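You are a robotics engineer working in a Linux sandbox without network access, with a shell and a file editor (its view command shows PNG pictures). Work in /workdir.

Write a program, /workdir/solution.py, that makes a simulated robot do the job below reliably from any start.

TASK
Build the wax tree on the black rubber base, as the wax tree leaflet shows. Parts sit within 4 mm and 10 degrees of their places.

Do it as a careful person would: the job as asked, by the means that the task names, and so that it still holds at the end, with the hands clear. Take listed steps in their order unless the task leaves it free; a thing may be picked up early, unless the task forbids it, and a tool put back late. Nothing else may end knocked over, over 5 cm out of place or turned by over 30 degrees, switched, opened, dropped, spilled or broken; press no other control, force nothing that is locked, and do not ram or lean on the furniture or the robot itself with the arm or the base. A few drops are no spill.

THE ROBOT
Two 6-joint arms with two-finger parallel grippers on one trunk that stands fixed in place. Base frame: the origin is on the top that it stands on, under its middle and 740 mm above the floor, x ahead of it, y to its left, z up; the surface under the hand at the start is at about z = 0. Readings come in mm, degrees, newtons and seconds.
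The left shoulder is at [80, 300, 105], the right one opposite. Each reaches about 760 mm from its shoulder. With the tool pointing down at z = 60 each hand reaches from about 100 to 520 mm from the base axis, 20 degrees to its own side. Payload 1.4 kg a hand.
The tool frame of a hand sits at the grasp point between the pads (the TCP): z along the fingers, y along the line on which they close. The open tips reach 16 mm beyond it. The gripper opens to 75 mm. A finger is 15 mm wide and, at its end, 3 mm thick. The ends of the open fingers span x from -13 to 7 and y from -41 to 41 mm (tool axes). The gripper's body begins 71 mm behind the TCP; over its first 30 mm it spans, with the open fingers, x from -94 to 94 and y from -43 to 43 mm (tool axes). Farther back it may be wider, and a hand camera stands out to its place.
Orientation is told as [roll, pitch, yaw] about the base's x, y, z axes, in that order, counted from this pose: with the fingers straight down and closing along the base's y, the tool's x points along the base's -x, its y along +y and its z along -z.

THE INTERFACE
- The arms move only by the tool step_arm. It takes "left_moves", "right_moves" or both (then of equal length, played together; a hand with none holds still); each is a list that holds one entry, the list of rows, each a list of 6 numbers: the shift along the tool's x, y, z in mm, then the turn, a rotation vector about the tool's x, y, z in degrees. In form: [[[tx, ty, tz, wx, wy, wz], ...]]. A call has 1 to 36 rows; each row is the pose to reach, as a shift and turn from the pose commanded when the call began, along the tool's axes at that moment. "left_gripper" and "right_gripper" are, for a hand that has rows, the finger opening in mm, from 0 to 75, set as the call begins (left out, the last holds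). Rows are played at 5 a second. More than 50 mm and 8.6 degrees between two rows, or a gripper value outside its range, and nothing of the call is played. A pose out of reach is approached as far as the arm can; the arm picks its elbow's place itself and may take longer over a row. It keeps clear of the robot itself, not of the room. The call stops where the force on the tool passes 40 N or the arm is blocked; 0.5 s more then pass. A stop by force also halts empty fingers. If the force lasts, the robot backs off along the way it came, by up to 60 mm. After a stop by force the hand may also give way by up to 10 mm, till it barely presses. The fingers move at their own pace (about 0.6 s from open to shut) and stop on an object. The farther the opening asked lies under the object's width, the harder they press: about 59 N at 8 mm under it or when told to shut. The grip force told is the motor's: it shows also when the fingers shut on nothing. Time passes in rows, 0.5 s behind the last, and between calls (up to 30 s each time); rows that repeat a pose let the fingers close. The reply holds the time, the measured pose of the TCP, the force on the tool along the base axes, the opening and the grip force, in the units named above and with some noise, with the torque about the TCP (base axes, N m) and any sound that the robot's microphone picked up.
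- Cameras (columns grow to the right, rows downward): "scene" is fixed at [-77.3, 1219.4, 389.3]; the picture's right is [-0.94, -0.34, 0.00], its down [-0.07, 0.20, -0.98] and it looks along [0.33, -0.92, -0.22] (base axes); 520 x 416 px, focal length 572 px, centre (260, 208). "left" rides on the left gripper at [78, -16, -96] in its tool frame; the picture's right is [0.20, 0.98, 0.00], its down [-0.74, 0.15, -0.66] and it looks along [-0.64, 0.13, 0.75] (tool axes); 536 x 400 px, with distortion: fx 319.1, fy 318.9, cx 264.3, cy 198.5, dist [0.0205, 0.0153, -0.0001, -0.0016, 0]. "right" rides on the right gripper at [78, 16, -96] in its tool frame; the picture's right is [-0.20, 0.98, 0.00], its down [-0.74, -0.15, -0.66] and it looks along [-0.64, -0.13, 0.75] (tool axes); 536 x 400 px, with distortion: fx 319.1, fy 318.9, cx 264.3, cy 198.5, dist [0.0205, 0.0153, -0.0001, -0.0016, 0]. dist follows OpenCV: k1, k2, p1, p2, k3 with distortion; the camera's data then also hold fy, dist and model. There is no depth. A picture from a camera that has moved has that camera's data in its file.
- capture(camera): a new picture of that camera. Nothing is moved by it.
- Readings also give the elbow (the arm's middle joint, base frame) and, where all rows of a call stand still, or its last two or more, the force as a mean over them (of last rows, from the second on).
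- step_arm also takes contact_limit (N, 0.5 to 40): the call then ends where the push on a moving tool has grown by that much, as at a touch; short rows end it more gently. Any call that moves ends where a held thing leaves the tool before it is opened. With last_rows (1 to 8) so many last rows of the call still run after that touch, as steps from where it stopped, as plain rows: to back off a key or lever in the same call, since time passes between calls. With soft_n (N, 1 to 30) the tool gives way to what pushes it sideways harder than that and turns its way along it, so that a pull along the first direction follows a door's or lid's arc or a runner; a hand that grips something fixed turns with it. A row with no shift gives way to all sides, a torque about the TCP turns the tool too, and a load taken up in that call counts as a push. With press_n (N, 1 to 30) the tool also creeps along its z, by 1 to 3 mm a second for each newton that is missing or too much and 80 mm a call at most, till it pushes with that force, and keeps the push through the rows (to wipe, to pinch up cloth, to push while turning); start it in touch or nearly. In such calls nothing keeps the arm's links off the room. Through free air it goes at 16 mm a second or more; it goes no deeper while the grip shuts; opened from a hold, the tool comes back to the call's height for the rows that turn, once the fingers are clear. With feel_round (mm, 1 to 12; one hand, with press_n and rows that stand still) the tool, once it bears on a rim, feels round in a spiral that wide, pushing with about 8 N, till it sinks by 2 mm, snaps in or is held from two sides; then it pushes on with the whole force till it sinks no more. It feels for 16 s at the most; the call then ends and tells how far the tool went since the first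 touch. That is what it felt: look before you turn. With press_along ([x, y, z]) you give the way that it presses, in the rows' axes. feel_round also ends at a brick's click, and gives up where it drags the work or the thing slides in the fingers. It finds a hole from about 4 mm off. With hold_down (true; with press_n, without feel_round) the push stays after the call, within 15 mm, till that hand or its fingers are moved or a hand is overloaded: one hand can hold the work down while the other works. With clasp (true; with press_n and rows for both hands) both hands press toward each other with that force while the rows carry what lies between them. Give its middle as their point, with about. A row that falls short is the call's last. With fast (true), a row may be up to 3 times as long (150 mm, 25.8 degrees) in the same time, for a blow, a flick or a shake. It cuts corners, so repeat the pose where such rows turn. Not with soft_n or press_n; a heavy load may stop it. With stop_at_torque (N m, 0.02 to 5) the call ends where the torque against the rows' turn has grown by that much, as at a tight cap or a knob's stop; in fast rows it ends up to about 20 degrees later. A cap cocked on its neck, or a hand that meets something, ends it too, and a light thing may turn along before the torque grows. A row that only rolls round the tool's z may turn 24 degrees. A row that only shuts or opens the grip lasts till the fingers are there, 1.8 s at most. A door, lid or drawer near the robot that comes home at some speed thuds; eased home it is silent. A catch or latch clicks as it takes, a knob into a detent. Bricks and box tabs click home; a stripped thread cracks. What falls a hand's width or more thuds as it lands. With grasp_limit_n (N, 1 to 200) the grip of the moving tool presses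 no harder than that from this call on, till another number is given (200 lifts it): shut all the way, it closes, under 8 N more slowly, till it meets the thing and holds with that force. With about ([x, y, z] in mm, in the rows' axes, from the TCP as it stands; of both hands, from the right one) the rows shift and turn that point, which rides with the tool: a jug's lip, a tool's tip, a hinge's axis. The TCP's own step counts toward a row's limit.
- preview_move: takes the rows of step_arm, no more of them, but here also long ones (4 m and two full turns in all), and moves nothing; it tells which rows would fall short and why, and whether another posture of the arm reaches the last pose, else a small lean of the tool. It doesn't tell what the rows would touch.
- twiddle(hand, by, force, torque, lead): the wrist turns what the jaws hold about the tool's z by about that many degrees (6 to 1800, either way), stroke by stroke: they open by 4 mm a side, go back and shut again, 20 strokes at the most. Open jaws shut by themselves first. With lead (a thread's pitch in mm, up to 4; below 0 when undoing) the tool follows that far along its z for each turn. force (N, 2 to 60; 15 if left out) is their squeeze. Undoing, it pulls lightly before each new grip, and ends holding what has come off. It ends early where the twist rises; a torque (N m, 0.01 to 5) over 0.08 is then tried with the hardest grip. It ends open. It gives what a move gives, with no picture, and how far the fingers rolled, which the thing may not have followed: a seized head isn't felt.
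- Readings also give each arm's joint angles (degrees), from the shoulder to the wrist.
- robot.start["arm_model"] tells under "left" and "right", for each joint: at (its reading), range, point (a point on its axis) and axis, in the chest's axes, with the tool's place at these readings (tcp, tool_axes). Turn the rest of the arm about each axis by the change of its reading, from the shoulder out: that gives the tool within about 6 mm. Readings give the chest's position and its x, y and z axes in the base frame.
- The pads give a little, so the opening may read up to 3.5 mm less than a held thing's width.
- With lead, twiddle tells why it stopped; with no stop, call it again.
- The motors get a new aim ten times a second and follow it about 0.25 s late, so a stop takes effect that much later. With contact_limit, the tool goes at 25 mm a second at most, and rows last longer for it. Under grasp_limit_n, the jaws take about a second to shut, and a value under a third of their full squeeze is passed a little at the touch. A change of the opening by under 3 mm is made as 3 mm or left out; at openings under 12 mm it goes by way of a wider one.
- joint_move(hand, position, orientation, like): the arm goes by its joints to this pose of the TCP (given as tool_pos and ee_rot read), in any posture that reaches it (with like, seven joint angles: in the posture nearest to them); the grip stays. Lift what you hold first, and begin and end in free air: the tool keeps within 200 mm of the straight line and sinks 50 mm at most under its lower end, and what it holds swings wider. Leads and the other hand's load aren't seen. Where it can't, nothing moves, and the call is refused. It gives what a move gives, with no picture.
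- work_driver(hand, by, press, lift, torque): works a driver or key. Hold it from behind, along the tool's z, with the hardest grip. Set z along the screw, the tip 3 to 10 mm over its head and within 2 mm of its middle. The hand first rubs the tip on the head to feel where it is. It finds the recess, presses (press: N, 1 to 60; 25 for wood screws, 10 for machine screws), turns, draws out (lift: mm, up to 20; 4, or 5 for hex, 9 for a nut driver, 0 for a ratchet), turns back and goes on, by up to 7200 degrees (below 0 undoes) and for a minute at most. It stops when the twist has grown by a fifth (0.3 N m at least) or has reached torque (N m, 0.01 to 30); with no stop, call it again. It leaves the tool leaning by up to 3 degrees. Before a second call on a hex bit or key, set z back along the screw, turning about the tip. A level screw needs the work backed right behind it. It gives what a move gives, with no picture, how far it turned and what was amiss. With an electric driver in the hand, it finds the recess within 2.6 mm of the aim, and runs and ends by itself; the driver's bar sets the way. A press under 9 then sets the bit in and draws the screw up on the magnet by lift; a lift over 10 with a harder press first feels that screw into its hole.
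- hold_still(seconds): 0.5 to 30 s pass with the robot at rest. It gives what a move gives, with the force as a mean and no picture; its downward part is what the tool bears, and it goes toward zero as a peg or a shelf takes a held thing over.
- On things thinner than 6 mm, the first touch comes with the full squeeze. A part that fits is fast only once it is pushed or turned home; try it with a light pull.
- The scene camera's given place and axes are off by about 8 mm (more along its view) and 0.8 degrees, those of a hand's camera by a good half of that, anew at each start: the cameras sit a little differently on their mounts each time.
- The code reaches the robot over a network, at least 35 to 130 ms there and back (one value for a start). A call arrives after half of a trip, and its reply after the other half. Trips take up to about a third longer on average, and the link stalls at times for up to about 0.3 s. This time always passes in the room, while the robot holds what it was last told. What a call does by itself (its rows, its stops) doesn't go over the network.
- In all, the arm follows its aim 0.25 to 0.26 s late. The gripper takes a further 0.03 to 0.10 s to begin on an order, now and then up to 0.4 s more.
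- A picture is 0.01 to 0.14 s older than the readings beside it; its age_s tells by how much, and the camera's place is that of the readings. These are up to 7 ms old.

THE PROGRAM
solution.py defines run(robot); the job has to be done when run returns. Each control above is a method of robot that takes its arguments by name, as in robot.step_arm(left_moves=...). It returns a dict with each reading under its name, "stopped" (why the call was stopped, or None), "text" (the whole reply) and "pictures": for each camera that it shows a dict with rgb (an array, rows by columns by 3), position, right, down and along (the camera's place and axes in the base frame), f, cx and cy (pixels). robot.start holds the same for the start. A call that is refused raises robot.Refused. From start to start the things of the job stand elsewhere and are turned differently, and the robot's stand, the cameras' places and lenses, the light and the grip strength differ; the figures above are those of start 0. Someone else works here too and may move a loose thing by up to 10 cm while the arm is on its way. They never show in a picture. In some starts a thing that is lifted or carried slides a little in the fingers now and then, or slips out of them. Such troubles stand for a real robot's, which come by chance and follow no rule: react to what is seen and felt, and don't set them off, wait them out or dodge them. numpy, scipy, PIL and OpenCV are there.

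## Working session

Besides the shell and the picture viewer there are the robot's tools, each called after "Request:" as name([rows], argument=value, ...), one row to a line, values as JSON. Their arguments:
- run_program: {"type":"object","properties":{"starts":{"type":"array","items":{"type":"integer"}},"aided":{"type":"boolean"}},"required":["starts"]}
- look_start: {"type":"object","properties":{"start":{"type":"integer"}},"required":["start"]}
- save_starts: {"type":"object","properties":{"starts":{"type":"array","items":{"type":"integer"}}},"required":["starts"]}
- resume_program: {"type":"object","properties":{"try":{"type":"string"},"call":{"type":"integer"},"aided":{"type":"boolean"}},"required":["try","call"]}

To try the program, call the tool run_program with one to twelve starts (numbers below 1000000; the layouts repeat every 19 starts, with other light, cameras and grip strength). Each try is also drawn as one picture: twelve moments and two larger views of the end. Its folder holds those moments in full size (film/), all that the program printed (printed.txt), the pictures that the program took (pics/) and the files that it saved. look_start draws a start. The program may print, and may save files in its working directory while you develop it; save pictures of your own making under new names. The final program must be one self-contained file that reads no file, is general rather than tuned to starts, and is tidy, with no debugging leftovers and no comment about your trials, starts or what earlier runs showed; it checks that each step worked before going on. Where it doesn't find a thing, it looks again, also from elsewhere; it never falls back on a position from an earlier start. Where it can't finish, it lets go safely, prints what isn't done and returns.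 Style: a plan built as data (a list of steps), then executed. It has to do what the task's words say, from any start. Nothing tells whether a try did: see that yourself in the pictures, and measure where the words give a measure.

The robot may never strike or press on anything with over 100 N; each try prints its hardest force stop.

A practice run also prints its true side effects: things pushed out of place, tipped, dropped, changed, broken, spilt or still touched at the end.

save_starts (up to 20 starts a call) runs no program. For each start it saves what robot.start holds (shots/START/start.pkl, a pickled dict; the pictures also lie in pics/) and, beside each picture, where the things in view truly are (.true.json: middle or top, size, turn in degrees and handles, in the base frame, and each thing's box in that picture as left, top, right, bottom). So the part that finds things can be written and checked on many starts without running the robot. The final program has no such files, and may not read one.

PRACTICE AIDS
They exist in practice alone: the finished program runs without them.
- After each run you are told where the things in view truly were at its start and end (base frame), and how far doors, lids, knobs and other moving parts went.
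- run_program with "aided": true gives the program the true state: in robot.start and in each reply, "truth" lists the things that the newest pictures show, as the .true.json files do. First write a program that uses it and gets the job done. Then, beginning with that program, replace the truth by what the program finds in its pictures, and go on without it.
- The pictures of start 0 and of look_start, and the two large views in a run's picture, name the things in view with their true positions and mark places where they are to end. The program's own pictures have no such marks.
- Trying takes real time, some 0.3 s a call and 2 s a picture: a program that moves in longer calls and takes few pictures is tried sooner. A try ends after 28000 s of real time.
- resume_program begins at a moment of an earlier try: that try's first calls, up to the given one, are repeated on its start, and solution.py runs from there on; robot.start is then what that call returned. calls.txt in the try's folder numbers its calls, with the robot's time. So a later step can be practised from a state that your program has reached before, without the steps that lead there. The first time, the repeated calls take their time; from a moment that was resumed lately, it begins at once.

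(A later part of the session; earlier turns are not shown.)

```bash
cd /workdir && cat src/g_world.py
```

```text
# ---------------------------------------------------------------- seeing

class Ground:
    """A map of where the table has been seen to be bare. Elsewhere there may be boards, blocks and bars."""

    CELL, CLUTTER = 4, 18
    XS, YS = np.arange(0, 680, CELL), np.arange(-520, 760, CELL)
    POINTS = grid(XS, YS, [0])

    def __init__(self):
        self.bare, self.margins = np.zeros(len(self.POINTS)), np.full(len(self.POINTS), -np.inf)

    def note(self, picture, camera, hidden):
        seen = carry(inv(camera), self.POINTS)
        pixels, far = picture.pixels(seen), norm(seen, axis=1)
        shown = picture.shows(pixels, 1) & (seen[:, 2] > 1) & (far < min(2.5 * camera[2, 3], 450))
        column, row = pixels[shown].round().astype(int).T
        grey = picture.grey[row, column]
        trust = 0.5 * (1 - hidden[row, column]) * np.where(grey, 1, (camera[2, 3] / far[shown]) ** 3)  # low views miss spots behind things
        self.bare[shown] += trust * (grey - self.bare[shown])
        bare = np.uint8(self.bare > 0.3).reshape(len(self.XS), -1)
        outside, inside = (cv2.distanceTransform(mask, cv2.DIST_L2, 5).ravel() for mask in (bare, 1 - bare))
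        self.margins = self.CELL * (outside - inside)

    def height(self, points):
        """How high the clutter may be under each point."""
        cells = ((points - self.POINTS[0]) / self.CELL).round().astype(int)
        margins = self.margins[np.ravel_multi_index((cells[..., 0], cells[..., 1]), (len(self.XS), len(self.YS)), 'clip')]
        return np.interp(margins, (-8, 12), (self.CLUTTER, 0))


class World:
    """The arms and the things that their cameras have found."""

    BOARD_TOP = 14
    SHOVE = [4, 4, 0.05, 0.1, 0.1, 6]  # how a thing may move on the table,
    WOBBLE = [0.3, 0.3, 0.6, 3, 3, 4]  # in its seat,
    SLIDE = [3, 0.5, 3, 3, 9, 3]  # and in the fingers, along the tool's axes

    def __init__(self, robot):
        self.robot, self.belief, self.ground, self.things = robot, Belief(), Ground(), []
        self.arms = [Arm(robot, side, self.belief) for side in FEET]
        self.losses = []  # where things have gone missing
        self.bearings = []  # directions in which the right camera has seen things that the left one found

    def oriented(self, arm):
        """Whether an arm knows its place well enough not to take a pattern for its neighbour."""
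        return arm is self.arms[0] or len(self.bearings) > 2

    def other(self, arm):
        return self.arms[arm is self.arms[0]]

    def loose(self, name):
        """The things of a name that lie on their own and were seen there from two places."""
        return [thing for thing in self.things if thing.name == name and not thing.parent and thing.proven]

    def borne(self, thing):
        return [other for other in self.things if thing in other.stack()[1:]]

    def load(self, arm):
        return [thing for thing in self.things if arm.held in thing.stack()]

    @staticmethod
    def slide(thing, sigmas):
        """The covariance for a held thing that shifts and turns between the pads, along the tool's axes."""
        effect = adjoint(inv(thing.pose) @ shift(PINCH))
        return effect @ variance(sigmas) @ effect.T

    def jolt(self, thing):
        """The covariance for how a thing may have moved on its own, if it is not where it was."""
        if isinstance(thing.parent, Tool):
            return self.slide(thing, self.SLIDE)
        if thing.parent:
            return variance(self.WOBBLE)
        steady = not thing.kind.foot and not fallen(thing.pose)
        return level_variance(thing.pose, self.SHOVE) + (not steady) * variance(self.WOBBLE)

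    def forget(self, thing):
        for each in [each for each in self.things if thing in each.stack()]:
            self.losses += [each.middle()] * each.proven
            self.things.remove(each)
            self.belief.remove(each)

    def solids(self, arm):
        """The solids of the hands, and of each thing that may be in view, in the frame of an arm's camera."""
        back = inv(arm.camera.place())

        def in_view(solid):
            middle = carry(solid.pose, solid.shape.middle)
            return (np.abs(middle[:2]) < middle[2] * arm.lens.centre / arm.lens.focal + 1.3 * solid.shape.radius).all()

        hands = [solid._replace(pose=back @ solid.pose) for each in self.arms for solid in each.solids()]
        things = {thing: Solid(thing.kind.colour, thing.kind.shape, back @ thing.place()) for thing in self.things}
        return list(filter(in_view, hands)), {thing: solid for thing, solid in things.items() if in_view(solid)}

    def capture(self, arm):
        return Picture(self.robot.capture(camera=arm.side)['pictures'][arm.side])

    def learn(self, rates, fit, floor):
        """The measurement that a fit amounts to, where it is no better than a floor; and how surprising it is."""
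        strength, axes = np.linalg.eigh(fit.information)
        axes, strength = axes[:, strength > 1e-3].T, strength[strength > 1e-3]
        sensitivity, surprise = axes @ rates, axes @ fit.pull / strength
        noise = np.diag(1 / strength) + axes @ floor @ axes.T
        oddness = surprise @ np.linalg.solve(sensitivity @ self.belief.spread @ sensitivity.T + noise, surprise)
        return (sensitivity, surprise, noise), oddness

    def find_fingers(self, picture, arm):
        """Finds how a camera sits on its hand from the outline of the fingers."""
        pieces = [shape.points[piece] + side * arm.opening / 2 * Y for side, shape in FINGERS.items() for piece in shape.pieces]
        pose, rates = arm.tool.seen_from(arm.camera)
        roots = Solid('black', Shape([grid((-90, 5), (-80, 80), (-42, -100))]), pose)
        fit = picture.fit(Solid('black', Shape(pieces), pose), rates @ self.belief.spread @ rates.T, [roots], True)
        if fit and fit.share > 0.72:
            self.belief.measure(*self.learn(rates, fit, variance([0.3] * 3 + [0.25] * 3))[0])
            arm.finger_fits += 1

    def look(self, arm, explore=False, steady=()):
        """Takes a picture and brings the belief up to date; the steady things have just been seen by the other camera.
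        Tells for the things that it could judge whether they are there."""
        picture = self.capture(arm)
        if arm.finger_fits < 3 and arm.opening > 70:
            self.find_fingers(picture, arm)
        eye, oriented = arm.camera.place()[:3, 3], self.oriented(arm)
        ranges = {thing: norm(thing.middle() - eye) for thing in self.solids(arm)[1] if oriented or not thing.kind.foot}
        near = sorted((thing for thing in ranges if ranges[thing] < 450), key=ranges.get)[:None if explore else 16]
        near.sort(key=lambda thing: (not thing.proven, len(thing.misses), ranges[thing] / thing.kind.shape.radius ** 0.5))
        verdicts = {}
        for thing in near:
            movable = list(itertools.takewhile(lambda each: each not in steady and not verdicts.get(each), thing.stack()))
            verdict = self.track(picture, arm, thing, movable, any(verdicts.values()))
            if verdict is not None:
                verdicts[thing] = verdict
                self.judge(thing, verdict, eye)
            if verdict and not oriented:
                thing.note(self.bearings, eye)
        for older, thing in itertools.combinations(list(self.things), 2):
            double = thing.kind.colour == older.kind.colour and not thing.proven and not older.misses
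            if double and norm(thing.middle() - older.middle()) < 0.7 * older.kind.shape.radius:
                self.forget(thing)
        if oriented:
            hands, things = self.solids(arm)
            known = grown(picture.paint(hands + [solid for thing, solid in things.items() if not thing.misses]), 2)
            self.ground.note(picture, arm.camera.place(), known)
        if oriented and explore:
            self.discover(picture, arm, 1 - known)
            self.follow_base(picture, arm)
        return verdicts

    def judge(self, thing, seen, eye):
        """Notes whether a thing was seen. One that is missed from several sides is gone, unless what bears it has moved."""
        if seen:
            thing.misses.clear()
            thing.note(thing.sights, eye)
        elif not any(below.misses for below in thing.stack()[1:]):
            thing.note(thing.misses, eye)
            if len(thing.misses) > thing.proven + bool(thing.parent) and not self.borne(thing) and not isinstance(thing.parent, Tool):
                self.forget(thing)

    def follow_base(self, picture, arm):
        """If the base has turned up elsewhere, moves the tree there."""
        bases = self.loose('base')
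        if len(bases) < 2 or not bases[0].misses:
            return
        old, new = bases[0], bases[-1]
        new.pose = shift(new.pose[:3, 3] - old.pose[:3, 3]) @ old.pose
        for thing in sorted(self.borne(old), key=lambda thing: len(thing.stack())):
            thing.sights, thing.misses = [], []
            thing.loosen(self.jolt(thing) if thing.kind.foot else variance([0, 0, 0, 0, 0, 4]))
            if thing.parent is old:
                thing.parent = new
            elif not thing.kind.foot:
                self.turn_tier(picture, arm, thing)
        self.forget(old)

    def turn_tier(self, picture, arm, wheel):
        """Turns a wheel with its patterns till their colours agree with a picture."""
        tier = [wheel] + [thing for thing in self.things if thing.parent is wheel and thing.kind.foot]

        def agreement(yaw):
            pose = inv(arm.camera.place()) @ wheel.place() @ turn(yaw * Z) @ inv(wheel.place())
            solids = [Solid(thing.kind.colour, thing.kind.shape, pose @ thing.place()) for thing in tier]
            return sum(cv2.mean(picture.likeness[solid.colour], picture.paint([solid]))[0] for solid in solids) - abs(yaw) / 3000

        wheel.pose = wheel.pose @ turn(max(range(-180, 180, 4), key=agreement) * Z)

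    def hiding(self, arm, thing):
        """The solids that may hide some of a thing."""
        hands, things = self.solids(arm)
        solids = hands + [solid for other, solid in things.items() if other is not thing]
        place = thing.place()
        if thing.kind.foot and place[2, 3] < self.BOARD_TOP and not fallen(place):
            solids.append(Solid('wood', BOARD, inv(arm.camera.place()) @ shift(place[:3, 3] * [1, 1, 0])))
        return solids

    def track(self, picture, arm, thing, movable, anchored):
        """Fits a thing that may have moved with some of its stack. Gives whether it is there, or None if the picture
        cannot tell. Unless the picture is anchored by other things, the arm may be off as well."""
        kind = thing.kind
        pose, rates = thing.seen_from(arm.camera)
        solid, others = Solid(kind.colour, kind.shape, pose), self.hiding(arm, thing)
        watched = thing is self.other(arm).held  # the camera that rides with it misjudges its distance alike each time
        doubt = watched * shift_variance(0.006 * self.other(arm).camera.seen_from(thing)[0][:3, 3])
        spread, sight = rates @ self.belief.spread @ rates.T + doubt, inv(pose)[:3, 3]
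        scale = picture.focal[0] / norm(sight)
        fit = picture.fit(solid, spread, others, search=scale * (np.diag(spread) @ [1, 1, 1, 0.3, 0.3, 0]) ** 0.5 > 3)
        if fit is None or fit.count < max(0.45 * scale * kind.shape.radius, 14) and not watched:
            return None
        plain = fit.count > 1.2 * scale * kind.shape.radius and scale > 0.9
        if fit.share < 0.8:
            wide = 3 * spread + sum(rates[:, each.rows] @ self.jolt(each) @ rates[:, each.rows].T for each in movable)
            second = picture.fit(solid, wide, others, search=True)
            if second and second.share > max(0.5 + fit.share / 2, 0.78) and second.count > 0.7 * fit.count:
                fit = second
            elif fit.share < 0.62 and plain and movable and self.respin(picture, thing, solid, wide, others):
                return self.track(picture, arm, thing, [], anchored)
        if fit.share < (0.62 if thing.proven else 0.75):
            return False if plain and fit.share < 0.5 else None
        floor = variance([0.05, 0.05, 0.05, 0.25, 0.25, 0.4 if kind.period else 1000]) + shift_variance(0.002 * sight)
        thing.loosen(doubt)
        for boldness in 0.3, 1, 4:
            measurement, oddness = self.learn(rates, fit, floor)
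            if oddness < 25:
                break
            if anchored and not movable:
                return None
            for each in movable:
                each.loosen(boldness * self.jolt(each))
            if not anchored:
                arm.tool.doubt()
            if not thing.proven:
                thing.sights.clear()
        self.belief.measure(*measurement)
        return True

    def respin(self, picture, thing, solid, spread, others):
        """Tries whether a part on the tree has spun in its seat, and if so turns it."""
        stride = thing.kind.period // 6 * isinstance(thing.parent, Thing)
        spin = variance([0, 0, 0, 3, 3, stride / 2])
        fits = [picture.fit(solid._replace(pose=solid.pose @ turn(k * stride * Z)), spread + spin, others, search=True)
                for k in range(-2, 4) if stride]
        best = max((fit for fit in fits if fit and fit.share > 0.85 and fit.count > 20), key=lambda fit: fit.count * fit.share ** 4, default=None)
        if best:
            thing.pose = thing.pose @ turn(six_of(inv(solid.pose) @ best.pose)[3:])
            thing.loosen(spin + self.jolt(thing))
        return bool(best)

    def discover(self, picture, arm, free):
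        """Tries to explain each patch of colour that no known thing accounts for."""
        for colour, mask in picture.masks.items():
            mask = cv2.morphologyEx(mask, cv2.MORPH_CLOSE, np.ones((9, 9))) if colour == 'black' else mask
            patches = cv2.morphologyEx(mask.astype(np.uint8) * free, cv2.MORPH_OPEN, np.ones((9, 9) if colour == 'black' else (1, 1)))
            boxes = cv2.connectedComponentsWithStats(patches)[2][1:]
            for box in sorted(boxes[boxes[:, 4] > 70].tolist(), key=lambda box: -box[4])[:8]:
                for score, name, pose in self.guesses(picture, arm, colour, (mask - 0.5) * free, box)[:2]:
                    if score > 0.5 and self.admit(picture, arm, name, pose, fallen(pose)):
                        break

    def resting_poses(self, kind):
        """The ways in which a kind stands or lies, or leans on something after a fall, each at many headings."""
        yield [shift(kind.foot * Z) @ turn(yaw * Z) for yaw in range(0, kind.period % 360 or 1, 12)]
        leaning = itertools.product((60, 90, 120), range(0, kind.period or 1, 45))
        for tilt, roll in {*kind.lying, *(leaning if self.losses and kind.lying else ())}:
            pose = turn(tilt * X) @ turn(roll * Z)
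            pose[2, 3] = -carry(pose, kind.shape.points)[:, 2].min()
            yield [turn(yaw * Z) @ pose for yaw in range(0, 360, 15)]

    def guesses(self, picture, arm, colour, evidence, box):
        """For each way of resting, the pose that best explains a patch, as (score, name, pose); the best comes first."""
        camera, found = arm.camera.place(), []

        def put(pose, shape, pixel):
            middle, ray = carry(pose, shape.middle), camera[:3, :3] @ picture.ray(pixel)
            reach = np.clip((middle[2] - camera[2, 3]) / min(ray[2], -0.01), 60, 480)
            return shift((camera[:3, 3] + reach * ray - middle) * [1, 1, 0]) @ pose

        def slid(pose, shape):
            solid = Solid(colour, shape, inv(camera) @ pose)
            score, move = picture.match(solid, evidence, box)
            return score, put(pose, shape, picture.pixels(carry(solid.pose, shape.middle)) + move)

        centre = np.array(box[:2]) + np.array(box[2:4]) / 2
        if -430 * unit(camera[:3, :3] @ picture.ray(centre))[2] < camera[2, 3] - 30:
            return found
        for name, kind in KINDS.items():
            for poses in self.resting_poses(kind) if kind.colour == colour else ():
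                score, pose = max((slid(put(pose, kind.shape, centre), kind.shape) for pose in poses), key=lambda pair: pair[0])
                if score > 0.3:
                    score, pose = slid(pose, kind.shape)
                    found.append((score - 0.05 * fallen(pose), name, pose))
        return sorted(found, key=lambda guess: -guess[0])

    def admit(self, picture, arm, name, pose, rough):
        """Adds a thing if its outline fits near a guessed pose. After a rough guess, it starts over from that fit."""
        kind, camera = KINDS[name], arm.camera.place()
        resting = [9, 14, 14] if fallen(pose) else [0.15, 0.3, 0.3]
        thing = Thing(self.belief, name, pose, level_variance(pose, [4, 4, *resting, 10]))
        self.things.append(thing)
        seen, rates = thing.seen_from(arm.camera)
        sight, others = inv(seen)[:3, 3], self.hiding(arm, thing)
        sight = sight / (pose[2, :3] @ sight)
        height = pose[2, :3] @ (rates @ self.belief.spread @ rates.T)[:3, :3] @ pose[2, :3]
        spread = level_variance(pose, [2, 2, 0.1, resting[1] + 1, resting[2] + 1, 10]) + height * shift_variance(sight)
        fit = picture.fit(Solid(kind.colour, kind.shape, seen), spread, others, search=True)
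        scale = picture.focal[0] / norm(pose[:3, 3] - camera[:3, 3])
        if fit is None or rough or fit.share < 0.75 or fit.count < 1.1 * scale * kind.shape.radius:
            self.forget(thing)
            return bool(fit and rough) and self.admit(picture, arm, name, camera @ fit.pose, False)
        thing.loosen(level_variance(pose, [60, 60, 0, 0, 0, 20]))
        angle = 5 if fallen(pose) else 1
        floor = variance([0.3, 0.3, 0.3, angle, angle, 1 + angle if kind.period else 1000]) + shift_variance(2 * sight)
        self.belief.measure(*self.learn(rates, fit, floor)[0])
        thing.note(thing.sights, camera[:3, 3])
        return True
```

```bash
cd /workdir && cat src/h_pilot.py
```

```text
# ---------------------------------------------------------------- getting about

def posture(reach, height, yaw, tilt):
    return inverse(shift(reach * X) @ grasp_pose(height, yaw, tilt))


def view_postures():
    ahead = np.array([posture(*choice) for choice in grid(range(130, 560, 60), range(70, 330, 50), (-50, -25, 0, 25, 50),
                                                           range(-20, 71, 15))])
    ahead = ahead[leeway(ahead) > 4]
    swings = np.random.default_rng(0).uniform(0, 20, len(ahead))
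    return np.vstack([ahead + np.outer(swings + first, SWING) for first in range(-120, 120, 20)])


TUCKED, ALOFT, VIEWS = posture(150, 180, 0, 14), posture(300, 340, 0, 55), view_postures()
MAST = np.array([(-0.25 * z, 0, z, 55) for z in range(20, 500, 60)])
COLUMNS = np.array([(x, y, z, 45) for x, y, _ in FEET.values() for z in (20, 60, 100)])
LINK_BALLS = np.array([(*np.maximum(1 - np.abs(np.arange(4) - at), 0), radius) for at, radius in  # as blends of the joints' places
                       [(0.6, 50), (0.8, 50), (1, 70), (1.2, 65), (1.4, 55), (1.6, 50), (1.8, 47), (2, 47), (2.5, 45), (3, 45)]])
HAND_BALLS = np.array([(85, 0, -100, 30), (35, 0, -110, 30), (-45, 0, -130, 50), (-85, 0, -166, 45)]
                      + [(x, side * y, z, r) for side in (-1, 1)
                         for x, y, z, r in [(-5, 38, -2, 20), (-20, 35, -45, 40), (-60, 30, -75, 45)]])
HAND_WIRE, FINGER_WIRES = HAND.wire(60), {side: shape.wire(25) for side, shape in FINGERS.items()}
TABLE = grid(range(0, 620, 40), range(-480, 740, 40), [20])


class Pilot(World):
    """Moves the arms clear of all things, and points their cameras."""

    LEAFLET_FOOT = 460  # till the leaflet is found, it is taken to stand right behind the parts and all across the table
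    OTHER_JOB = (300, 450)  # tall things may stand this far ahead, and this far to the right of the base
    MOST_VIEWS = 45

    def __init__(self, robot):
        super().__init__(robot)
        self.dice = np.random.default_rng(0)

    @staticmethod
    def arm_balls(arm, joints=None):
        joints = arm.joints if joints is None else joints
        links = LINK_BALLS[:, :4] @ carry(arm.foot.place(), forward(joints)[1])
        return np.r_[np.c_[links, LINK_BALLS[:, 4]], np.c_[carry(arm.poses(joints), HAND_BALLS[:, :3]), HAND_BALLS[:, 3]]]

    def obstacles(self, skipped=()):
        return np.vstack([MAST, COLUMNS] + [thing.balls() for thing in self.things if thing not in skipped])

    def load_balls(self, arm):
        balls = np.vstack([np.zeros((0, 4))] + [thing.balls() for thing in self.load(arm)])
        return np.c_[carry(inv(arm.tool.place()), balls[:, :3]), balls[:, 3]]

    def clearance(self, arm, joints, opening, balls, load=True):
        """For each posture, the distance of hand, load and forearm from the nearest of some balls; 60 at the most."""
        local = carry(inv(arm.poses(joints)), balls[:, :3])
        near = (np.abs(local - [-8, 0, -75]) - balls[:, 3:] < [172, 130, 185]).all(-1)
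        points, gaps = local[near], np.full(near.shape, np.inf)
        folded = np.c_[points[:, 0], np.abs(points[:, 1]) - opening / 2, points[:, 2]]
        from_fingers = np.maximum(FINGERS[1].distance(folded), norm(np.maximum(folded * [1, -1, 1] - [6.4, 0, 15], 0), axis=1))
        gaps[near] = np.min([from_fingers, HAND.distance(points)]
                            + [norm(points - ball[:3], axis=1) - ball[3] for ball in self.load_balls(arm) if load], axis=0)
        knots = carry(arm.foot.place(), forward(joints)[1])
        for ball in LINK_BALLS:
            gaps = np.minimum(gaps, cdist(ball[:4] @ knots, balls[:, :3]) - ball[4])
        return np.minimum((gaps - balls[:, 3]).min(1), 60)

    def corners(self, arm, joints, opening, load=True):
        fingers = [wire + side * opening / 2 * Y for side, wire in FINGER_WIRES.items()]
        balls = [ball[:3] + ball[3] * np.r_[np.eye(3), -np.eye(3)] for ball in self.load_balls(arm) if load]
        return carry(arm.poses(joints), np.vstack(fingers + balls + [HAND_WIRE]))

    def room(self, corners):
        """How far hands are from the leaflet, from where the next job may be, and from the robot's back."""
        x, y, z = np.moveaxis(corners, -1, 0)
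        leaflet = (corners - self.LEAFLET_FOOT * X) @ SHEET[:3, 2]
        for found in self.loose('leaflet')[-1:]:
            leaflet = LEAFLET.distance(carry(inv(found.pose), corners.reshape(-1, 3))).reshape(x.shape)
        base = max([thing.pose[1, 3] for thing in self.loose('base')], default=FEET['left'][1])
        other_job = np.maximum(self.OTHER_JOB[0] - x, y - base + self.OTHER_JOB[1])
        return np.minimum(np.minimum(leaflet, other_job), x + 120).min(-1)

    def route(self, arm, goal, opening, balls):
        """The postures through which the way to a goal is short and clear, and many postures along that way."""
        ends = np.array([arm.joints, goal])
        stops = [*ends, *arm.trail[-6:], *(TUCKED + np.outer(self.dice.uniform(0, 30) + np.arange(-105, 90, 30), SWING))]
        for joints in *ends, ends.mean(0):
            stops += [joints + share * (toward - joints) * (1 - SWING) for toward in (ALOFT, TUCKED) for share in (0.2, 0.5, 1)]
            stops += [raised(joints, 40), raised(joints, 100), joints + 20 * SWING, joints - 20 * SWING, joints - 15 * SHOULDER]
        stops = np.array(stops)
        counts = 2 + (norm((stops[:, None] - stops) * [1, 1, 1, 0.7, 0.5, 0.3], axis=-1) / 2).astype(int)

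        def margins(way):
            corners = self.corners(arm, way, opening)
            return np.c_[self.clearance(arm, way, opening, balls), corners[..., 2].min(1) - Ground.CLUTTER - 6,
                         self.room(corners), 4 * leeway(way)]

        def risk(way):
            left = margins(way)
            return np.inf if (left < least).any() else (np.maximum(28 - left[:, :3], 0) ** 2).sum() / 15

        costs, ways, least = counts + 5.0, {}, np.minimum(margins(ends).min(0), 12) - 4
        while True:
            before, legs, last = dijkstra(costs, indices=0, return_predecessors=True)[1], [], 1
            if before[last] < 0:
                raise Trouble(f'the {arm.side} arm has no free way')
            while last:
                legs.insert(0, (before[last], last))
                last = before[last]
            if all(leg in ways for leg in legs):
                return [stops[last] for _, last in legs], np.vstack([ways[leg] for leg in legs])
            for leg in set(legs) - set(ways):
                ways[leg] = np.linspace(*stops[list(leg)], counts[leg])
                costs[leg] += risk(ways[leg])

    def drive(self, arm, goal, opening=None):
        """Takes an arm to a posture, round the things and the other arm."""
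        balls = np.r_[self.obstacles(self.load(arm)), self.arm_balls(self.other(arm))]
        for joints in self.route(arm, goal, max(arm.opening, opening or 0), balls)[0]:
            arm.trail.append(arm.joints)
            arm.glide(joints, opening)

    def travel(self, arm, goal, opening=None):
        """Takes an arm to a posture; the other arm folds up and swings aside first if it is in the way."""
        other, width = self.other(arm), max(arm.opening, opening or 0)
        way = np.vstack([self.route(arm, goal, width, self.obstacles(self.load(arm)))[1], raised(goal, -50)])

        def gap(joints):
            return self.clearance(arm, way, width, self.arm_balls(other, joints)).min()

        if gap(other.joints) < 50:
            self.drive(other, max(TUCKED + np.outer([0, 30, 60, 90], SWING) * np.sign(other.stand[1, 3]), key=gap))
        self.drive(arm, goal, opening)

    @staticmethod
    def in_sight(arm, views, points, radius):
        """For each posture and point: whether a ball there is in plain view past the open fingers, and the way to it."""
        cameras, lens = arm.poses(views) @ arm.camera.pose, arm.lens
        back = inv(arm.camera.pose)
        hand = [Solid('black', shape, back @ shift(side * 37.5 * Y)) for side, shape in FINGERS.items()]
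        free = cv2.distanceTransform(np.pad(1 - lens.paint(hand + [Solid('black', PALM, back)]), 1), cv2.DIST_L2, 3)
        seen = carry(inv(cameras).astype(np.float32), points.astype(np.float32))
        pixels = seen[..., :2] / np.maximum(seen[..., 2:], 1) * lens.focal + lens.centre + 1
        column, row = np.moveaxis(np.clip(pixels, 0, lens.size + 1).astype(int), -1, 0)
        return free[row, column] * seen[..., 2] > radius * lens.focal[0], points - cameras[:, None, :3, 3]

    def coverage(self, arm, views, things):
        """How well, from 0 to 1, each posture shows each spot of the table, and each of some things from a new side."""
        plain, ways = self.in_sight(arm, views, np.vstack([TABLE] + [thing.middle() for thing in things]), 22)
        far = norm(ways, axis=-1)
        shares = plain * np.clip((420 - far) / 130, 0, 1) * np.clip(-2.5 * ways[..., 2] / far - 0.8, 0, 1)
        for i, thing in enumerate(things, len(TABLE)):
            for before in thing.misses + thing.sights * (not thing.checked) if self.oriented(arm) else self.bearings:
                shares[:, i] *= ways[:, i] @ before < (Thing.APART - 0.02) * far[:, i]
        return shares

    def best_view(self, arm, views, merits, balls):
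        """The posture of the highest merit that is well clear of all things and has a way to it, and that merit."""
        for batch in np.array_split(np.argsort(-merits)[:1500], 15):
            corners = self.corners(arm, views[batch], 75)
            clear = (self.clearance(arm, views[batch], 75, balls) > 40) & (self.room(corners) > 25)
            for i in batch[clear & (corners[..., 2].min(1) > 85) & (merits[batch] > 0)][:1]:
                with suppress(Trouble):
                    self.route(arm, views[i], 75, balls)
                    return merits[i], views[i]
        return 0, None

    def survey(self, found, views=MOST_VIEWS):
        """Looks over the table till `found()` holds and no thing is in doubt; first where things were lost or are known to be."""
        fresh = np.ones(len(TABLE))
        for _ in range(views):
            doubtful = [thing for thing in self.things if (thing.misses or not thing.checked) and len(thing.misses) < 3
                        and not isinstance(thing.parent, Tool) and not any(below.misses for below in thing.stack()[1:])]
            if found() and not any(thing.proven for thing in doubtful) and all(map(self.oriented, self.arms)):
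                break
            landmarks = [thing for thing in self.things if thing.proven and not thing.kind.foot]
            anchors = self.losses or [thing.middle() for thing in self.things if thing.proven] or [self.arms[0].tool.place()[:3, 3]]
            away = norm((TABLE[:, None] - anchors)[..., :2], axis=-1).min(1)
            weights = np.r_[fresh / (1 + (away / 130) ** 4) * (not found()), [3 + 12 * thing.proven for thing in doubtful]]
            options = []
            for arm in self.arms if self.loose('base') else self.arms[:1]:
                stride = norm((VIEWS - arm.joints) * [1, 1, 1, 0.5, 0.5, 0.3], axis=1)
                some = (stride > 12) & (self.dice.random(len(VIEWS)) < 0.33)
                if self.oriented(arm):
                    merits = self.coverage(arm, VIEWS[some], doubtful) @ weights * (0.3 if arm.held else 1)
                else:
                    merits = self.coverage(arm, VIEWS[some], landmarks)[:, len(TABLE):].sum(1) * 30
                balls = np.r_[self.obstacles(self.load(arm)), self.arm_balls(self.other(arm), TUCKED)]
                options.append((*self.best_view(arm, VIEWS[some], merits / (1 + (stride[some] / 70) ** 2), balls), arm))
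            merit, view, arm = max(options, key=lambda option: option[0])
            if not merit:
                break
            self.travel(arm, view, None if arm.held else 75)
            covered = self.coverage(arm, arm.joints[None], doubtful)[0] * self.oriented(arm)
            verdicts, eye = self.look(arm, explore=True), arm.camera.place()[:3, 3]
            fresh *= 1 - 0.8 * covered[:len(TABLE)]
            for thing in itertools.compress(doubtful, covered[len(TABLE):] > 0.5):
                if thing.parent:  # it may be hidden by the rest of the tree
                    thing.note(thing.misses or thing.sights, eye)
                elif thing not in verdicts:
                    self.judge(thing, False, eye)
        for thing in [thing for thing in self.things if not thing.proven]:
            self.forget(thing)
        if found():
            self.losses.clear()

    def watch(self, arm, point, goal):
        """Brings the other camera to where it sees a point from the side while an arm works there; gives its arm or none."""
        other = self.other(arm)
        views = np.vstack([other.joints, VIEWS])
        plain, ways = (a[:, 0] for a in self.in_sight(other, views, point[None], 42))
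        far, sight = norm(ways, axis=1), unit(point - (arm.poses(goal) @ arm.camera.pose)[:3, 3])
        merits = plain * norm(np.cross(unit(ways), sight), axis=1) ** 2 / np.maximum(far, 220)
        solids = [solid._replace(pose=arm.poses(goal) @ inv(arm.tool.place()) @ solid.pose) for solid in arm.solids()]
        solids += [Solid('', thing.kind.shape, thing.place()) for thing in self.things if thing is not arm.held]
        for spot in point, point + 12 * Z:
            hidden = np.zeros(plain.sum(), bool)
            for _, shape, pose in solids:
                hidden |= np.isfinite(shape.hit(carry(inv(pose), spot), -unit(ways[plain]) @ pose[:3, :3]))
            merits[plain] *= 1 - 0.5 * hidden
        merits /= 1 + norm(views - other.joints, axis=1) ** 0.5 / 25
        balls = np.r_[self.obstacles(), self.arm_balls(arm), self.arm_balls(arm, goal)]
        merit, view = self.best_view(other, views, merits, balls)
        if merit and norm(view - other.joints) > 0:
            self.drive(other, view, 75)
        return [other] if merit else []
```

```bash
cd /workdir && cat src/i_skills.py
```

```text
# ---------------------------------------------------------------- picking and putting

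Transfer = namedtuple('Transfer', 'cost arm thing grasp width seat', defaults=[None] * 5)
NO_TRANSFER = Transfer(np.inf)
Offset = namedtuple('Offset', 'beside height tilt twist')


def cheapest(transfers):
    return min(transfers, key=lambda transfer: transfer.cost, default=NO_TRANSFER)


class Seat(namedtuple('Seat', 'parent pose play datum tenant', defaults=[180, None, None])):
    """Where a part belongs: a pose on another thing or on the table, and the twist that it may have there.
    With a datum, the pose counts as if the parent were in line with that thing. A tenant has to be moved out first."""

    @property
    def fineness(self):
        """The twist to aim for."""
        return 0.3 + self.play / 6

    def place(self):
        below = self.parent.place() if self.parent else np.eye(4)
        twist = Seat(None, below).offset(self.datum).twist if self.datum else 0
        return below @ turn(twist * Z) @ self.pose

    def turns(self, thing):
        """The seats in which a thing looks as it does in this one; if it sits there already, the nearest alone."""
        seats = [self._replace(pose=self.pose @ turn(yaw * Z)) for yaw in range(0, 360, thing.kind.period or 20)]
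        if self.parent and thing.parent is self.parent:
            return [min(seats, key=lambda seat: norm(seat.pose - thing.pose))]
        return seats

    def offset(self, thing):
        pose = inv(self.place()) @ thing.place()
        return Offset(norm(pose[:2, 3]), pose[2, 3], lean(pose), wrap(heading(pose[:3, 0]), thing.kind.period or 1))

    def distance(self, thing):
        return norm(np.multiply(self.offset(thing), [1, 1, 0.1, 0.1]))

    def has_home(self, thing):
        """Whether a thing is all the way in, however it is twisted."""
        beside, height, tilt, _ = self.offset(thing)
        return max(beside, abs(height)) < 2.5 and tilt < 12

    def holds(self, thing):
        """Whether a thing sits within the 4 mm and 10 degrees that are asked for."""
        beside, height, tilt, twist = self.offset(thing)
        return np.hypot(beside, height) < 4 and max(tilt, abs(twist)) < 10


class Fitter(Pilot):
    """Takes parts and sets them into their seats."""

    AWKWARD = 90  # a transfer that costs more may be better made by way of the table
    WIDE, NARROW = 24, 12  # how much wider than a part the fingers open
    SQUEEZE, TOUCH = 30, 4  # N
    CREEP = [0.2, 0.05, 0.2, 0.4, 1, 0.4]  # how a part may shift between the pads as it is pulled or pushed

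    def hold_costs(self, arm, poses, opening, balls):
        """How awkward it is to work in each pose; infinite where it can't be done."""
        joints = arm.solve(poses)
        costs, left = np.full(poses.shape[:-2], np.inf), leeway(joints)
        can = left > 4
        if can.any():
            clear, corners = self.clearance(arm, joints[can], opening, balls, False), self.corners(arm, joints[can], opening, False)
            body, scrape = carry(poses[can], HAND.points)[..., 2].min(1), (self.ground.height(corners) - corners[..., 2]).max(1)
            wants = np.maximum([9 - clear, 4.5 - clear, 40 - body, scrape, 25 - self.room(corners), 80 - joints[can][:, 2]], 0)
            cost = (30 / left[can] + [1 / 3, 10, 1 / 60, 1 / 3, 1 / 15, 1 / 150] @ wants ** 2
                    + 3 * (norm(poses[can][:, :3, 3] - arm.stand[:3, 3], axis=1) / 400) ** 4)
            costs[can] = np.where((clear > 1) & (body > 2), cost, np.inf)
        return costs

    def gape(self, thing, width):
        return width + (self.NARROW if thing.parent or fallen(thing.pose) else self.WIDE)

    @staticmethod
    def grips(kind, place):
        """For each way to grip a part at a place: the width, the tool's poses, and how awkward each of them is."""
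        for grip in kind.grips:
            yaws, tilts = grid(grip.headings, range(-120, 121, 3) if fallen(place) else range(-60, 76, 5)).T
            yield grip.width, place @ grasp_pose(grip.height, yaws, tilts), grip.cost + np.minimum(((tilts - 22) / 14) ** 2, 25)

    @staticmethod
    def grabs(kind, place):
        """Like `grips`, for taking a fallen part from above at any angle, which is good enough to shift it."""
        points, choices = carry(place, kind.shape.wire(2)), grid((0, 180), range(-30, 31, 15))
        for slant in range(-75, 91, 15):
            frame = shift(carry(place, kind.grips[0].height * Z)) @ turn((heading(place[:3, 2]) + slant) * Z)
            along, across, _ = carry(inv(frame), points).T
            low, high = np.percentile(across[np.abs(along) < 6], [0, 100])
            poses = frame @ shift((low + high) / 2 * Y) @ grasp_pose(0, *choices.T)
            yield high - low, poses, abs(slant) / 8 + (choices[:, 1] / 20) ** 2

    def transfers(self, thing, place, seats, grips=None):
        """For each seat the easiest way to get a thing into it from a place with one grasp; the tips keep off the ground."""
        best, balls, heights = [NO_TRANSFER] * len(seats), self.obstacles([thing]), carry(place, thing.kind.shape.points)[:, 2]
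        for arm, (width, poses, costs) in itertools.product(self.arms, grips or self.grips(thing.kind, place)):
            gape = self.gape(thing, width)
            tips = carry(poses, grid((-7, 7), (-gape / 2, gape / 2), [15.3]))[..., 2].min(1)
            rise = np.maximum(heights.min() + min(0.13 * np.ptp(heights), 3) - tips, 0)
            grasps = inv(place) @ (poses + np.multiply.outer(rise, shift(Z) - np.eye(4)))
            costs = np.where(np.abs(poses[:, 2, 1]) < 0.2, costs + rise + self.hold_costs(arm, place @ grasps, gape, balls), np.inf)
            for tried in thing.tries if np.allclose(place, thing.place()) else ():
                alike = np.einsum('nij,ij->nj', grasps[:, :3, 1:3], tried[:3, 1:3]) ** 8
                costs += alike[:, 0] * (8 * alike[:, 1] + 30 * fallen(place))
            can = np.isfinite(costs)
            if can.any():
                best = [cheapest([rival, self.delivery(arm, thing, grasps[can], costs[can], width, seat)])
                        for rival, seat in zip(best, seats)]
        return best

    def delivery(self, arm, thing, grasps, costs, width, seat):
        """The best of some grasps for working at a seat."""
        turns, balls = seat.turns(thing), self.obstacles([thing, seat.tenant] + self.borne(thing))
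        poses = np.array([turned.place() for turned in turns])[:, None] @ grasps
        costs = costs + self.hold_costs(arm, poses, width + self.NARROW, balls) + 40 * bool(seat.tenant)
        way, grasp = np.unravel_index(costs.argmin(), costs.shape)
        return Transfer(costs.min(), arm, thing, grasps[grasp], width, turns[way])

    def rests(self, thing, pose):
        """Seats on free spots of the table that have a thing as in a pose, but at all headings."""
        balls, shape = self.obstacles([thing] + self.borne(thing)), thing.kind.shape
        pose = shift(-np.r_[carry(pose, shape.middle)[:2], carry(pose, shape.points)[:, 2].min()]) @ pose
        points, seats = Ground.POINTS, []
        space = np.min([self.ground.margins, self.room(points[:, None]) - 40,
                        (cdist(points, balls[:, :3]) - balls[:, 3]).min(1)], axis=0) - shape.radius
        merits = np.minimum(space, 40) - np.abs(points[:, 0] - 320) / 8 - norm(points - thing.middle(), axis=1) / 20
        for _ in range(4):
            if space.max() > 8:
                spot = points[space > 8][merits[space > 8].argmax()]
                seats += [Seat(None, shift(spot) @ turn(yaw * Z) @ pose) for yaw in range(0, 360, 30)]
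                space[norm(points - spot, axis=1) < 100] = 0
        return seats

    def relay(self, thing, seats):
        """The transfer to the place on the table from which a thing is best brought to one of its seats."""
        kind, place = thing.kind, thing.place()

        def sequel(pose):
            if kind.foot:  # a pattern ends up on its face
                pose = shift([*pose[:2, 3], 3]) @ turn((heading(pose[:3, 2]) + 90) * Z) @ turn(90 * X)
            return cheapest(self.transfers(thing, pose, seats)).cost + 100 * bool(kind.foot and not fallen(place))

        firsts = self.transfers(thing, place, self.rests(thing, place), fallen(place) and self.grabs(kind, place))
        return cheapest(first._replace(cost=first.cost + sequel(first.seat.pose)) for first in firsts if first.cost < np.inf)

    def servo(self, arm, look, goal, point, tolerance, patience=30):
        """Nudges an arm till `look()` shows it in the posture `goal()`. The tolerance widens as the tries go by."""
        least = np.inf
        for tries in range(patience):
            look()
            rates = arm.strictness(point, tolerance)
            error = norm(rates @ (goal() - arm.joints))
            least = min(least, error)
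            if least > 3 + 40 / (1 + tries) and tries > 3:
                break
            if error < 1.3 + 1.5 * tries / patience or not arm.mend(goal(), rates):
                return
        raise Trouble(f'the {arm.side} hand does not come to rest at its goal')

    def confirm(self, arms, *things):
        """Looks with some arms, makes sure that their pictures do not speak against some things, and gives all that they show."""
        judged, seen = [], []
        for arm in arms:
            verdicts = self.look(arm, steady=seen)
            judged += verdicts
            seen += filter(verdicts.get, verdicts)
        for thing in things:
            if thing not in seen and (thing in judged or thing not in self.things):
                raise Trouble(f'the {thing.name} is not where it should be')
        return seen

    def eye(self, arms, target, *things):
        """Like `confirm`, but the target, or some of the stack that it belongs to, has to be seen."""
        if not any(seen.stack()[-1] is target.stack()[-1] for seen in self.confirm(arms, target, *things)):
            self.judge(target.stack()[-1], False, arms[0].camera.place()[:3, 3])
            raise Trouble(f'the {target.name} is not in sight')

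    def shake(self, thing):
        """Allows for what a touch may have done to a thing and to all below it."""
        for each in thing.stack():
            each.loosen(self.jolt(each) * (0.05 if each.parent else 0.005))

    def approach(self, arm, thing, grasp, width):
        """Brings the open fingers down round a thing."""
        def goal(height):
            return raised(arm.solve(thing.place() @ grasp), height)

        thing.tries.append(grasp)
        self.travel(arm, goal(65), self.gape(thing, width))
        for look, height in (self.confirm, 32), (self.eye, 3):
            look([arm], thing)
            arm.glide(goal(height), pace=0.6)

    def seize(self, arm, thing, grasp, width):
        """Shuts the fingers on the thing between them; on the tree it does so gently."""
        self.servo(arm, lambda: self.confirm([arm], thing), lambda: arm.solve(thing.place() @ grasp), PINCH,
                   [0.4, 0.4, 1.5, 0.8, 0.8, 2] if thing.parent else [0.9, 0.9, 1.5, 2, 2, 3])
        arm.grip(0, grasp_limit_n=self.TOUCH if thing.parent else self.SQUEEZE)
        self.shake(thing)
        askew = fallen(thing.place())  # such a thing may swing round between the pads
        if not (2 if askew else width - 4) < arm.opening < width + 4:
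            arm.grip(self.gape(thing, width))
            raise Trouble(f'the fingers did not close on the {thing.name}')
        thing.attach(arm.tool)
        arm.held, arm.deliveries = thing, 0
        thing.loosen(self.slide(thing, [1.5, 1.5, 1, 10, 5, 10] if askew else [0.4, 1.2, 0.4, 2, 1.5, 3]))
        self.confirm([arm], thing)

    def pick(self, arm, thing, grasp, width):
        seated = bool(thing.parent)
        self.approach(arm, thing, grasp, width)
        self.seize(arm, thing, grasp, width)
        if seated:
            arm.grip(0, grasp_limit_n=self.SQUEEZE)
        arm.lift(55)
        thing.loosen(self.slide(thing, self.CREEP))
        self.confirm([arm], thing)

    def move(self, arm, thing, grasp, width, seat):
        self.pick(arm, thing, grasp, width)
        self.deliver(arm, [seat])

    def straighten(self, arm, thing, grasp, width, seat):
        """Turns a part in its seat till it is in line, unless a close look shows that it is."""
        self.approach(arm, thing, grasp, width)
        self.confirm([arm], thing)
        if abs(seat.offset(thing).twist) > seat.play:
            (self.square if thing.kind.foot else self.turn_back)(arm, thing, grasp, width, seat)
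        self.leave([arm], thing)

    def square(self, arm, thing, grasp, width, seat):
        """Lets the pads bring a pattern into line without gripping it."""
        self.servo(arm, lambda: self.look(arm), lambda: arm.solve(seat.place() @ grasp), PINCH, [0.6, 0.6, 1.5, 1.5, 1.5, 1.5])
        for opening in width + 4, width, width + 4, self.gape(thing, width):
            arm.grip(opening, grasp_limit_n=self.TOUCH)
        thing.pose = seat.pose
        thing.loosen(2 * self.jolt(thing))

    def turn_back(self, arm, thing, grasp, width, seat):
        self.seize(arm, thing, grasp, width)
        place = shift(Z / 2) @ seat.place()
        with suppress(Trouble):
            self.servo(arm, lambda: self.look(arm), lambda: arm.solve(place @ inv(thing.pose)), thing.pose[:3, 3],
                       [0.5, 0.5, 1, 0.6, 0.6, seat.fineness])
        self.release(arm, seat)

    def deliver(self, arm, seats):
        """Brings the held thing to the easiest of some seats. If this grasp is no good for that, it goes on the table."""
        thing = arm.held

        def best(choices):
            return cheapest(self.delivery(arm, thing, inv(thing.pose)[None], 0, arm.opening, seat) for seat in choices)

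        arm.deliveries += 1 + len(thing.misses)
        transfer = best(seats if arm.deliveries < 4 else [])
        for pose in [np.eye(4)] * (not thing.kind.foot) + [thing.place(), FINGERS_DOWN @ thing.pose]:
            if transfer.cost > self.AWKWARD and arm.deliveries > 1:
                transfer = cheapest([transfer, best(self.rests(thing, pose))])
        if transfer.cost == np.inf:
            raise Trouble(f'the {thing.name} sits badly in the hand')
        if transfer.seat.parent:
            self.put(arm, transfer.seat)
        else:
            self.lay(arm, transfer.seat)

    def release(self, arm, seat):
        """Lets go in two stages, so that the part sinks into its seat between the pads."""
        thing = arm.held
        for opening in arm.opening + np.array([3.3, self.NARROW]):
            arm.grip(opening)
        arm.held = None
        thing.attach(seat.parent)
        thing.pose = shift((seat.pose - thing.pose)[2, 3] * Z) @ thing.pose
        thing.loosen(variance([0.3, 0.3, 2, 3, 3, 3] if seat.parent else [1.5, 1.5, 1.5, 3, 3, 3]))

    def leave(self, arms, thing):
        """Takes the first arm's open hand off a part on the tree, and sees how the part sits."""
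        self.shake(thing.parent)
        self.confirm(arms)
        arms[0].lift(50)
        self.shake(thing)
        for below in thing.stack()[1:-1]:
            below.come_to_rest()
        self.eye(arms, thing.parent, thing)

    def lose(self, arm, seats):
        """Gives up the thing that has left a hand. If it was over a seat, it is looked for there first."""
        thing, arm.held = arm.held, None
        for seat in sorted(seats, key=lambda seat: seat.distance(thing))[:1]:
            if seat.offset(thing).beside < 5:
                thing.attach(seat.parent)
                thing.pose, thing.misses = seat.pose, [Z]
                return
        self.forget(thing)

    def lay(self, arm, seat):
        """Lays the held thing down on the table."""
        self.travel(arm, raised(arm.solve(seat.pose @ inv(arm.held.pose)), 45))
        self.look(arm)
        arm.glide(raised(arm.solve(seat.pose @ inv(arm.held.pose)), 2), pace=0.4, straight=True)
        arm.held.tries.clear()
        self.release(arm, seat)
        arm.lift(55)
        self.look(arm)

    def put(self, arm, seat):
        """Lines the held part up over its seat, lowers it well into it, and lets go. The tree is loose and bears no push."""
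        thing, depth = arm.held, arm.held.kind.depth

        def tip():
            return thing.pose[:3, 3]

        def entry():
            return arm.solve(seat.place() @ shift((depth - 1) * Z) @ inv(thing.pose))

        def gap():
            """How far over the rim the part is lined up; the longer the arm's lever, the more its nudges stray."""
            return max(arm.rates(tip())[2, 1] ** 2 / 12, 3)

        def hover(extra=0):
            return entry() + SHOULDER * (1 + gap() + extra) / arm.rates(tip())[2, 1]

        def height():
            return seat.offset(thing).height

        def look():
            self.eye(eyes, seat.parent, thing)

        def feel():
            thing.loosen(self.slide(thing, self.CREEP))
            self.shake(seat.parent)
            look()

        def enter():
            self.servo(arm, look, hover, tip(), [0.25, 0.25, gap() / 2, 1.3, 1.3, seat.fineness])
            above, level = arm.joints, seat.place()
            for _ in range(3):
                arm.sink(tip(), height() - depth + 4.2)
                feel()
                beside = seat.offset(thing).beside
                tipped = lean(inv(level) @ seat.place()) * bool(thing.kind.foot)  # a stem on a cup's rim tips the wheel
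                if height() < depth - max(1.5 + 2 * tipped, 2.5) and beside < 2.5:
                    return True
                if beside > (0.9 if height() > depth - 1.2 else 2.5) or tipped > 0.9:
                    break
            arm.nudge((above - arm.joints) * SHOULDER)
            feel()
            return False

        self.travel(arm, raised(entry(), 45))
        self.confirm([arm], thing, seat.parent)
        eyes = [arm] + self.watch(arm, carry(seat.place(), (depth + 5) * Z), entry())
        look()
        arm.glide(hover(gap()), pace=0.6, straight=True)
        if not any(enter() for _ in range(4)):
            raise Trouble(f'the {thing.name} does not find its seat')
        for force in [] if thing.kind.foot else [0, 2, 6]:
            if height() < 3.5:
                break
            way = arm.rates(tip())[:3, 1]
            if not force and (height() - 2) * norm(way[:2]) < -way[2]:
                arm.sink(tip(), height() - 2)
            else:
                arm.press(raised(arm.joints, 1 - height()), tip(), force)
            feel()
        self.release(arm, seat)
        self.leave(eyes, thing)
```

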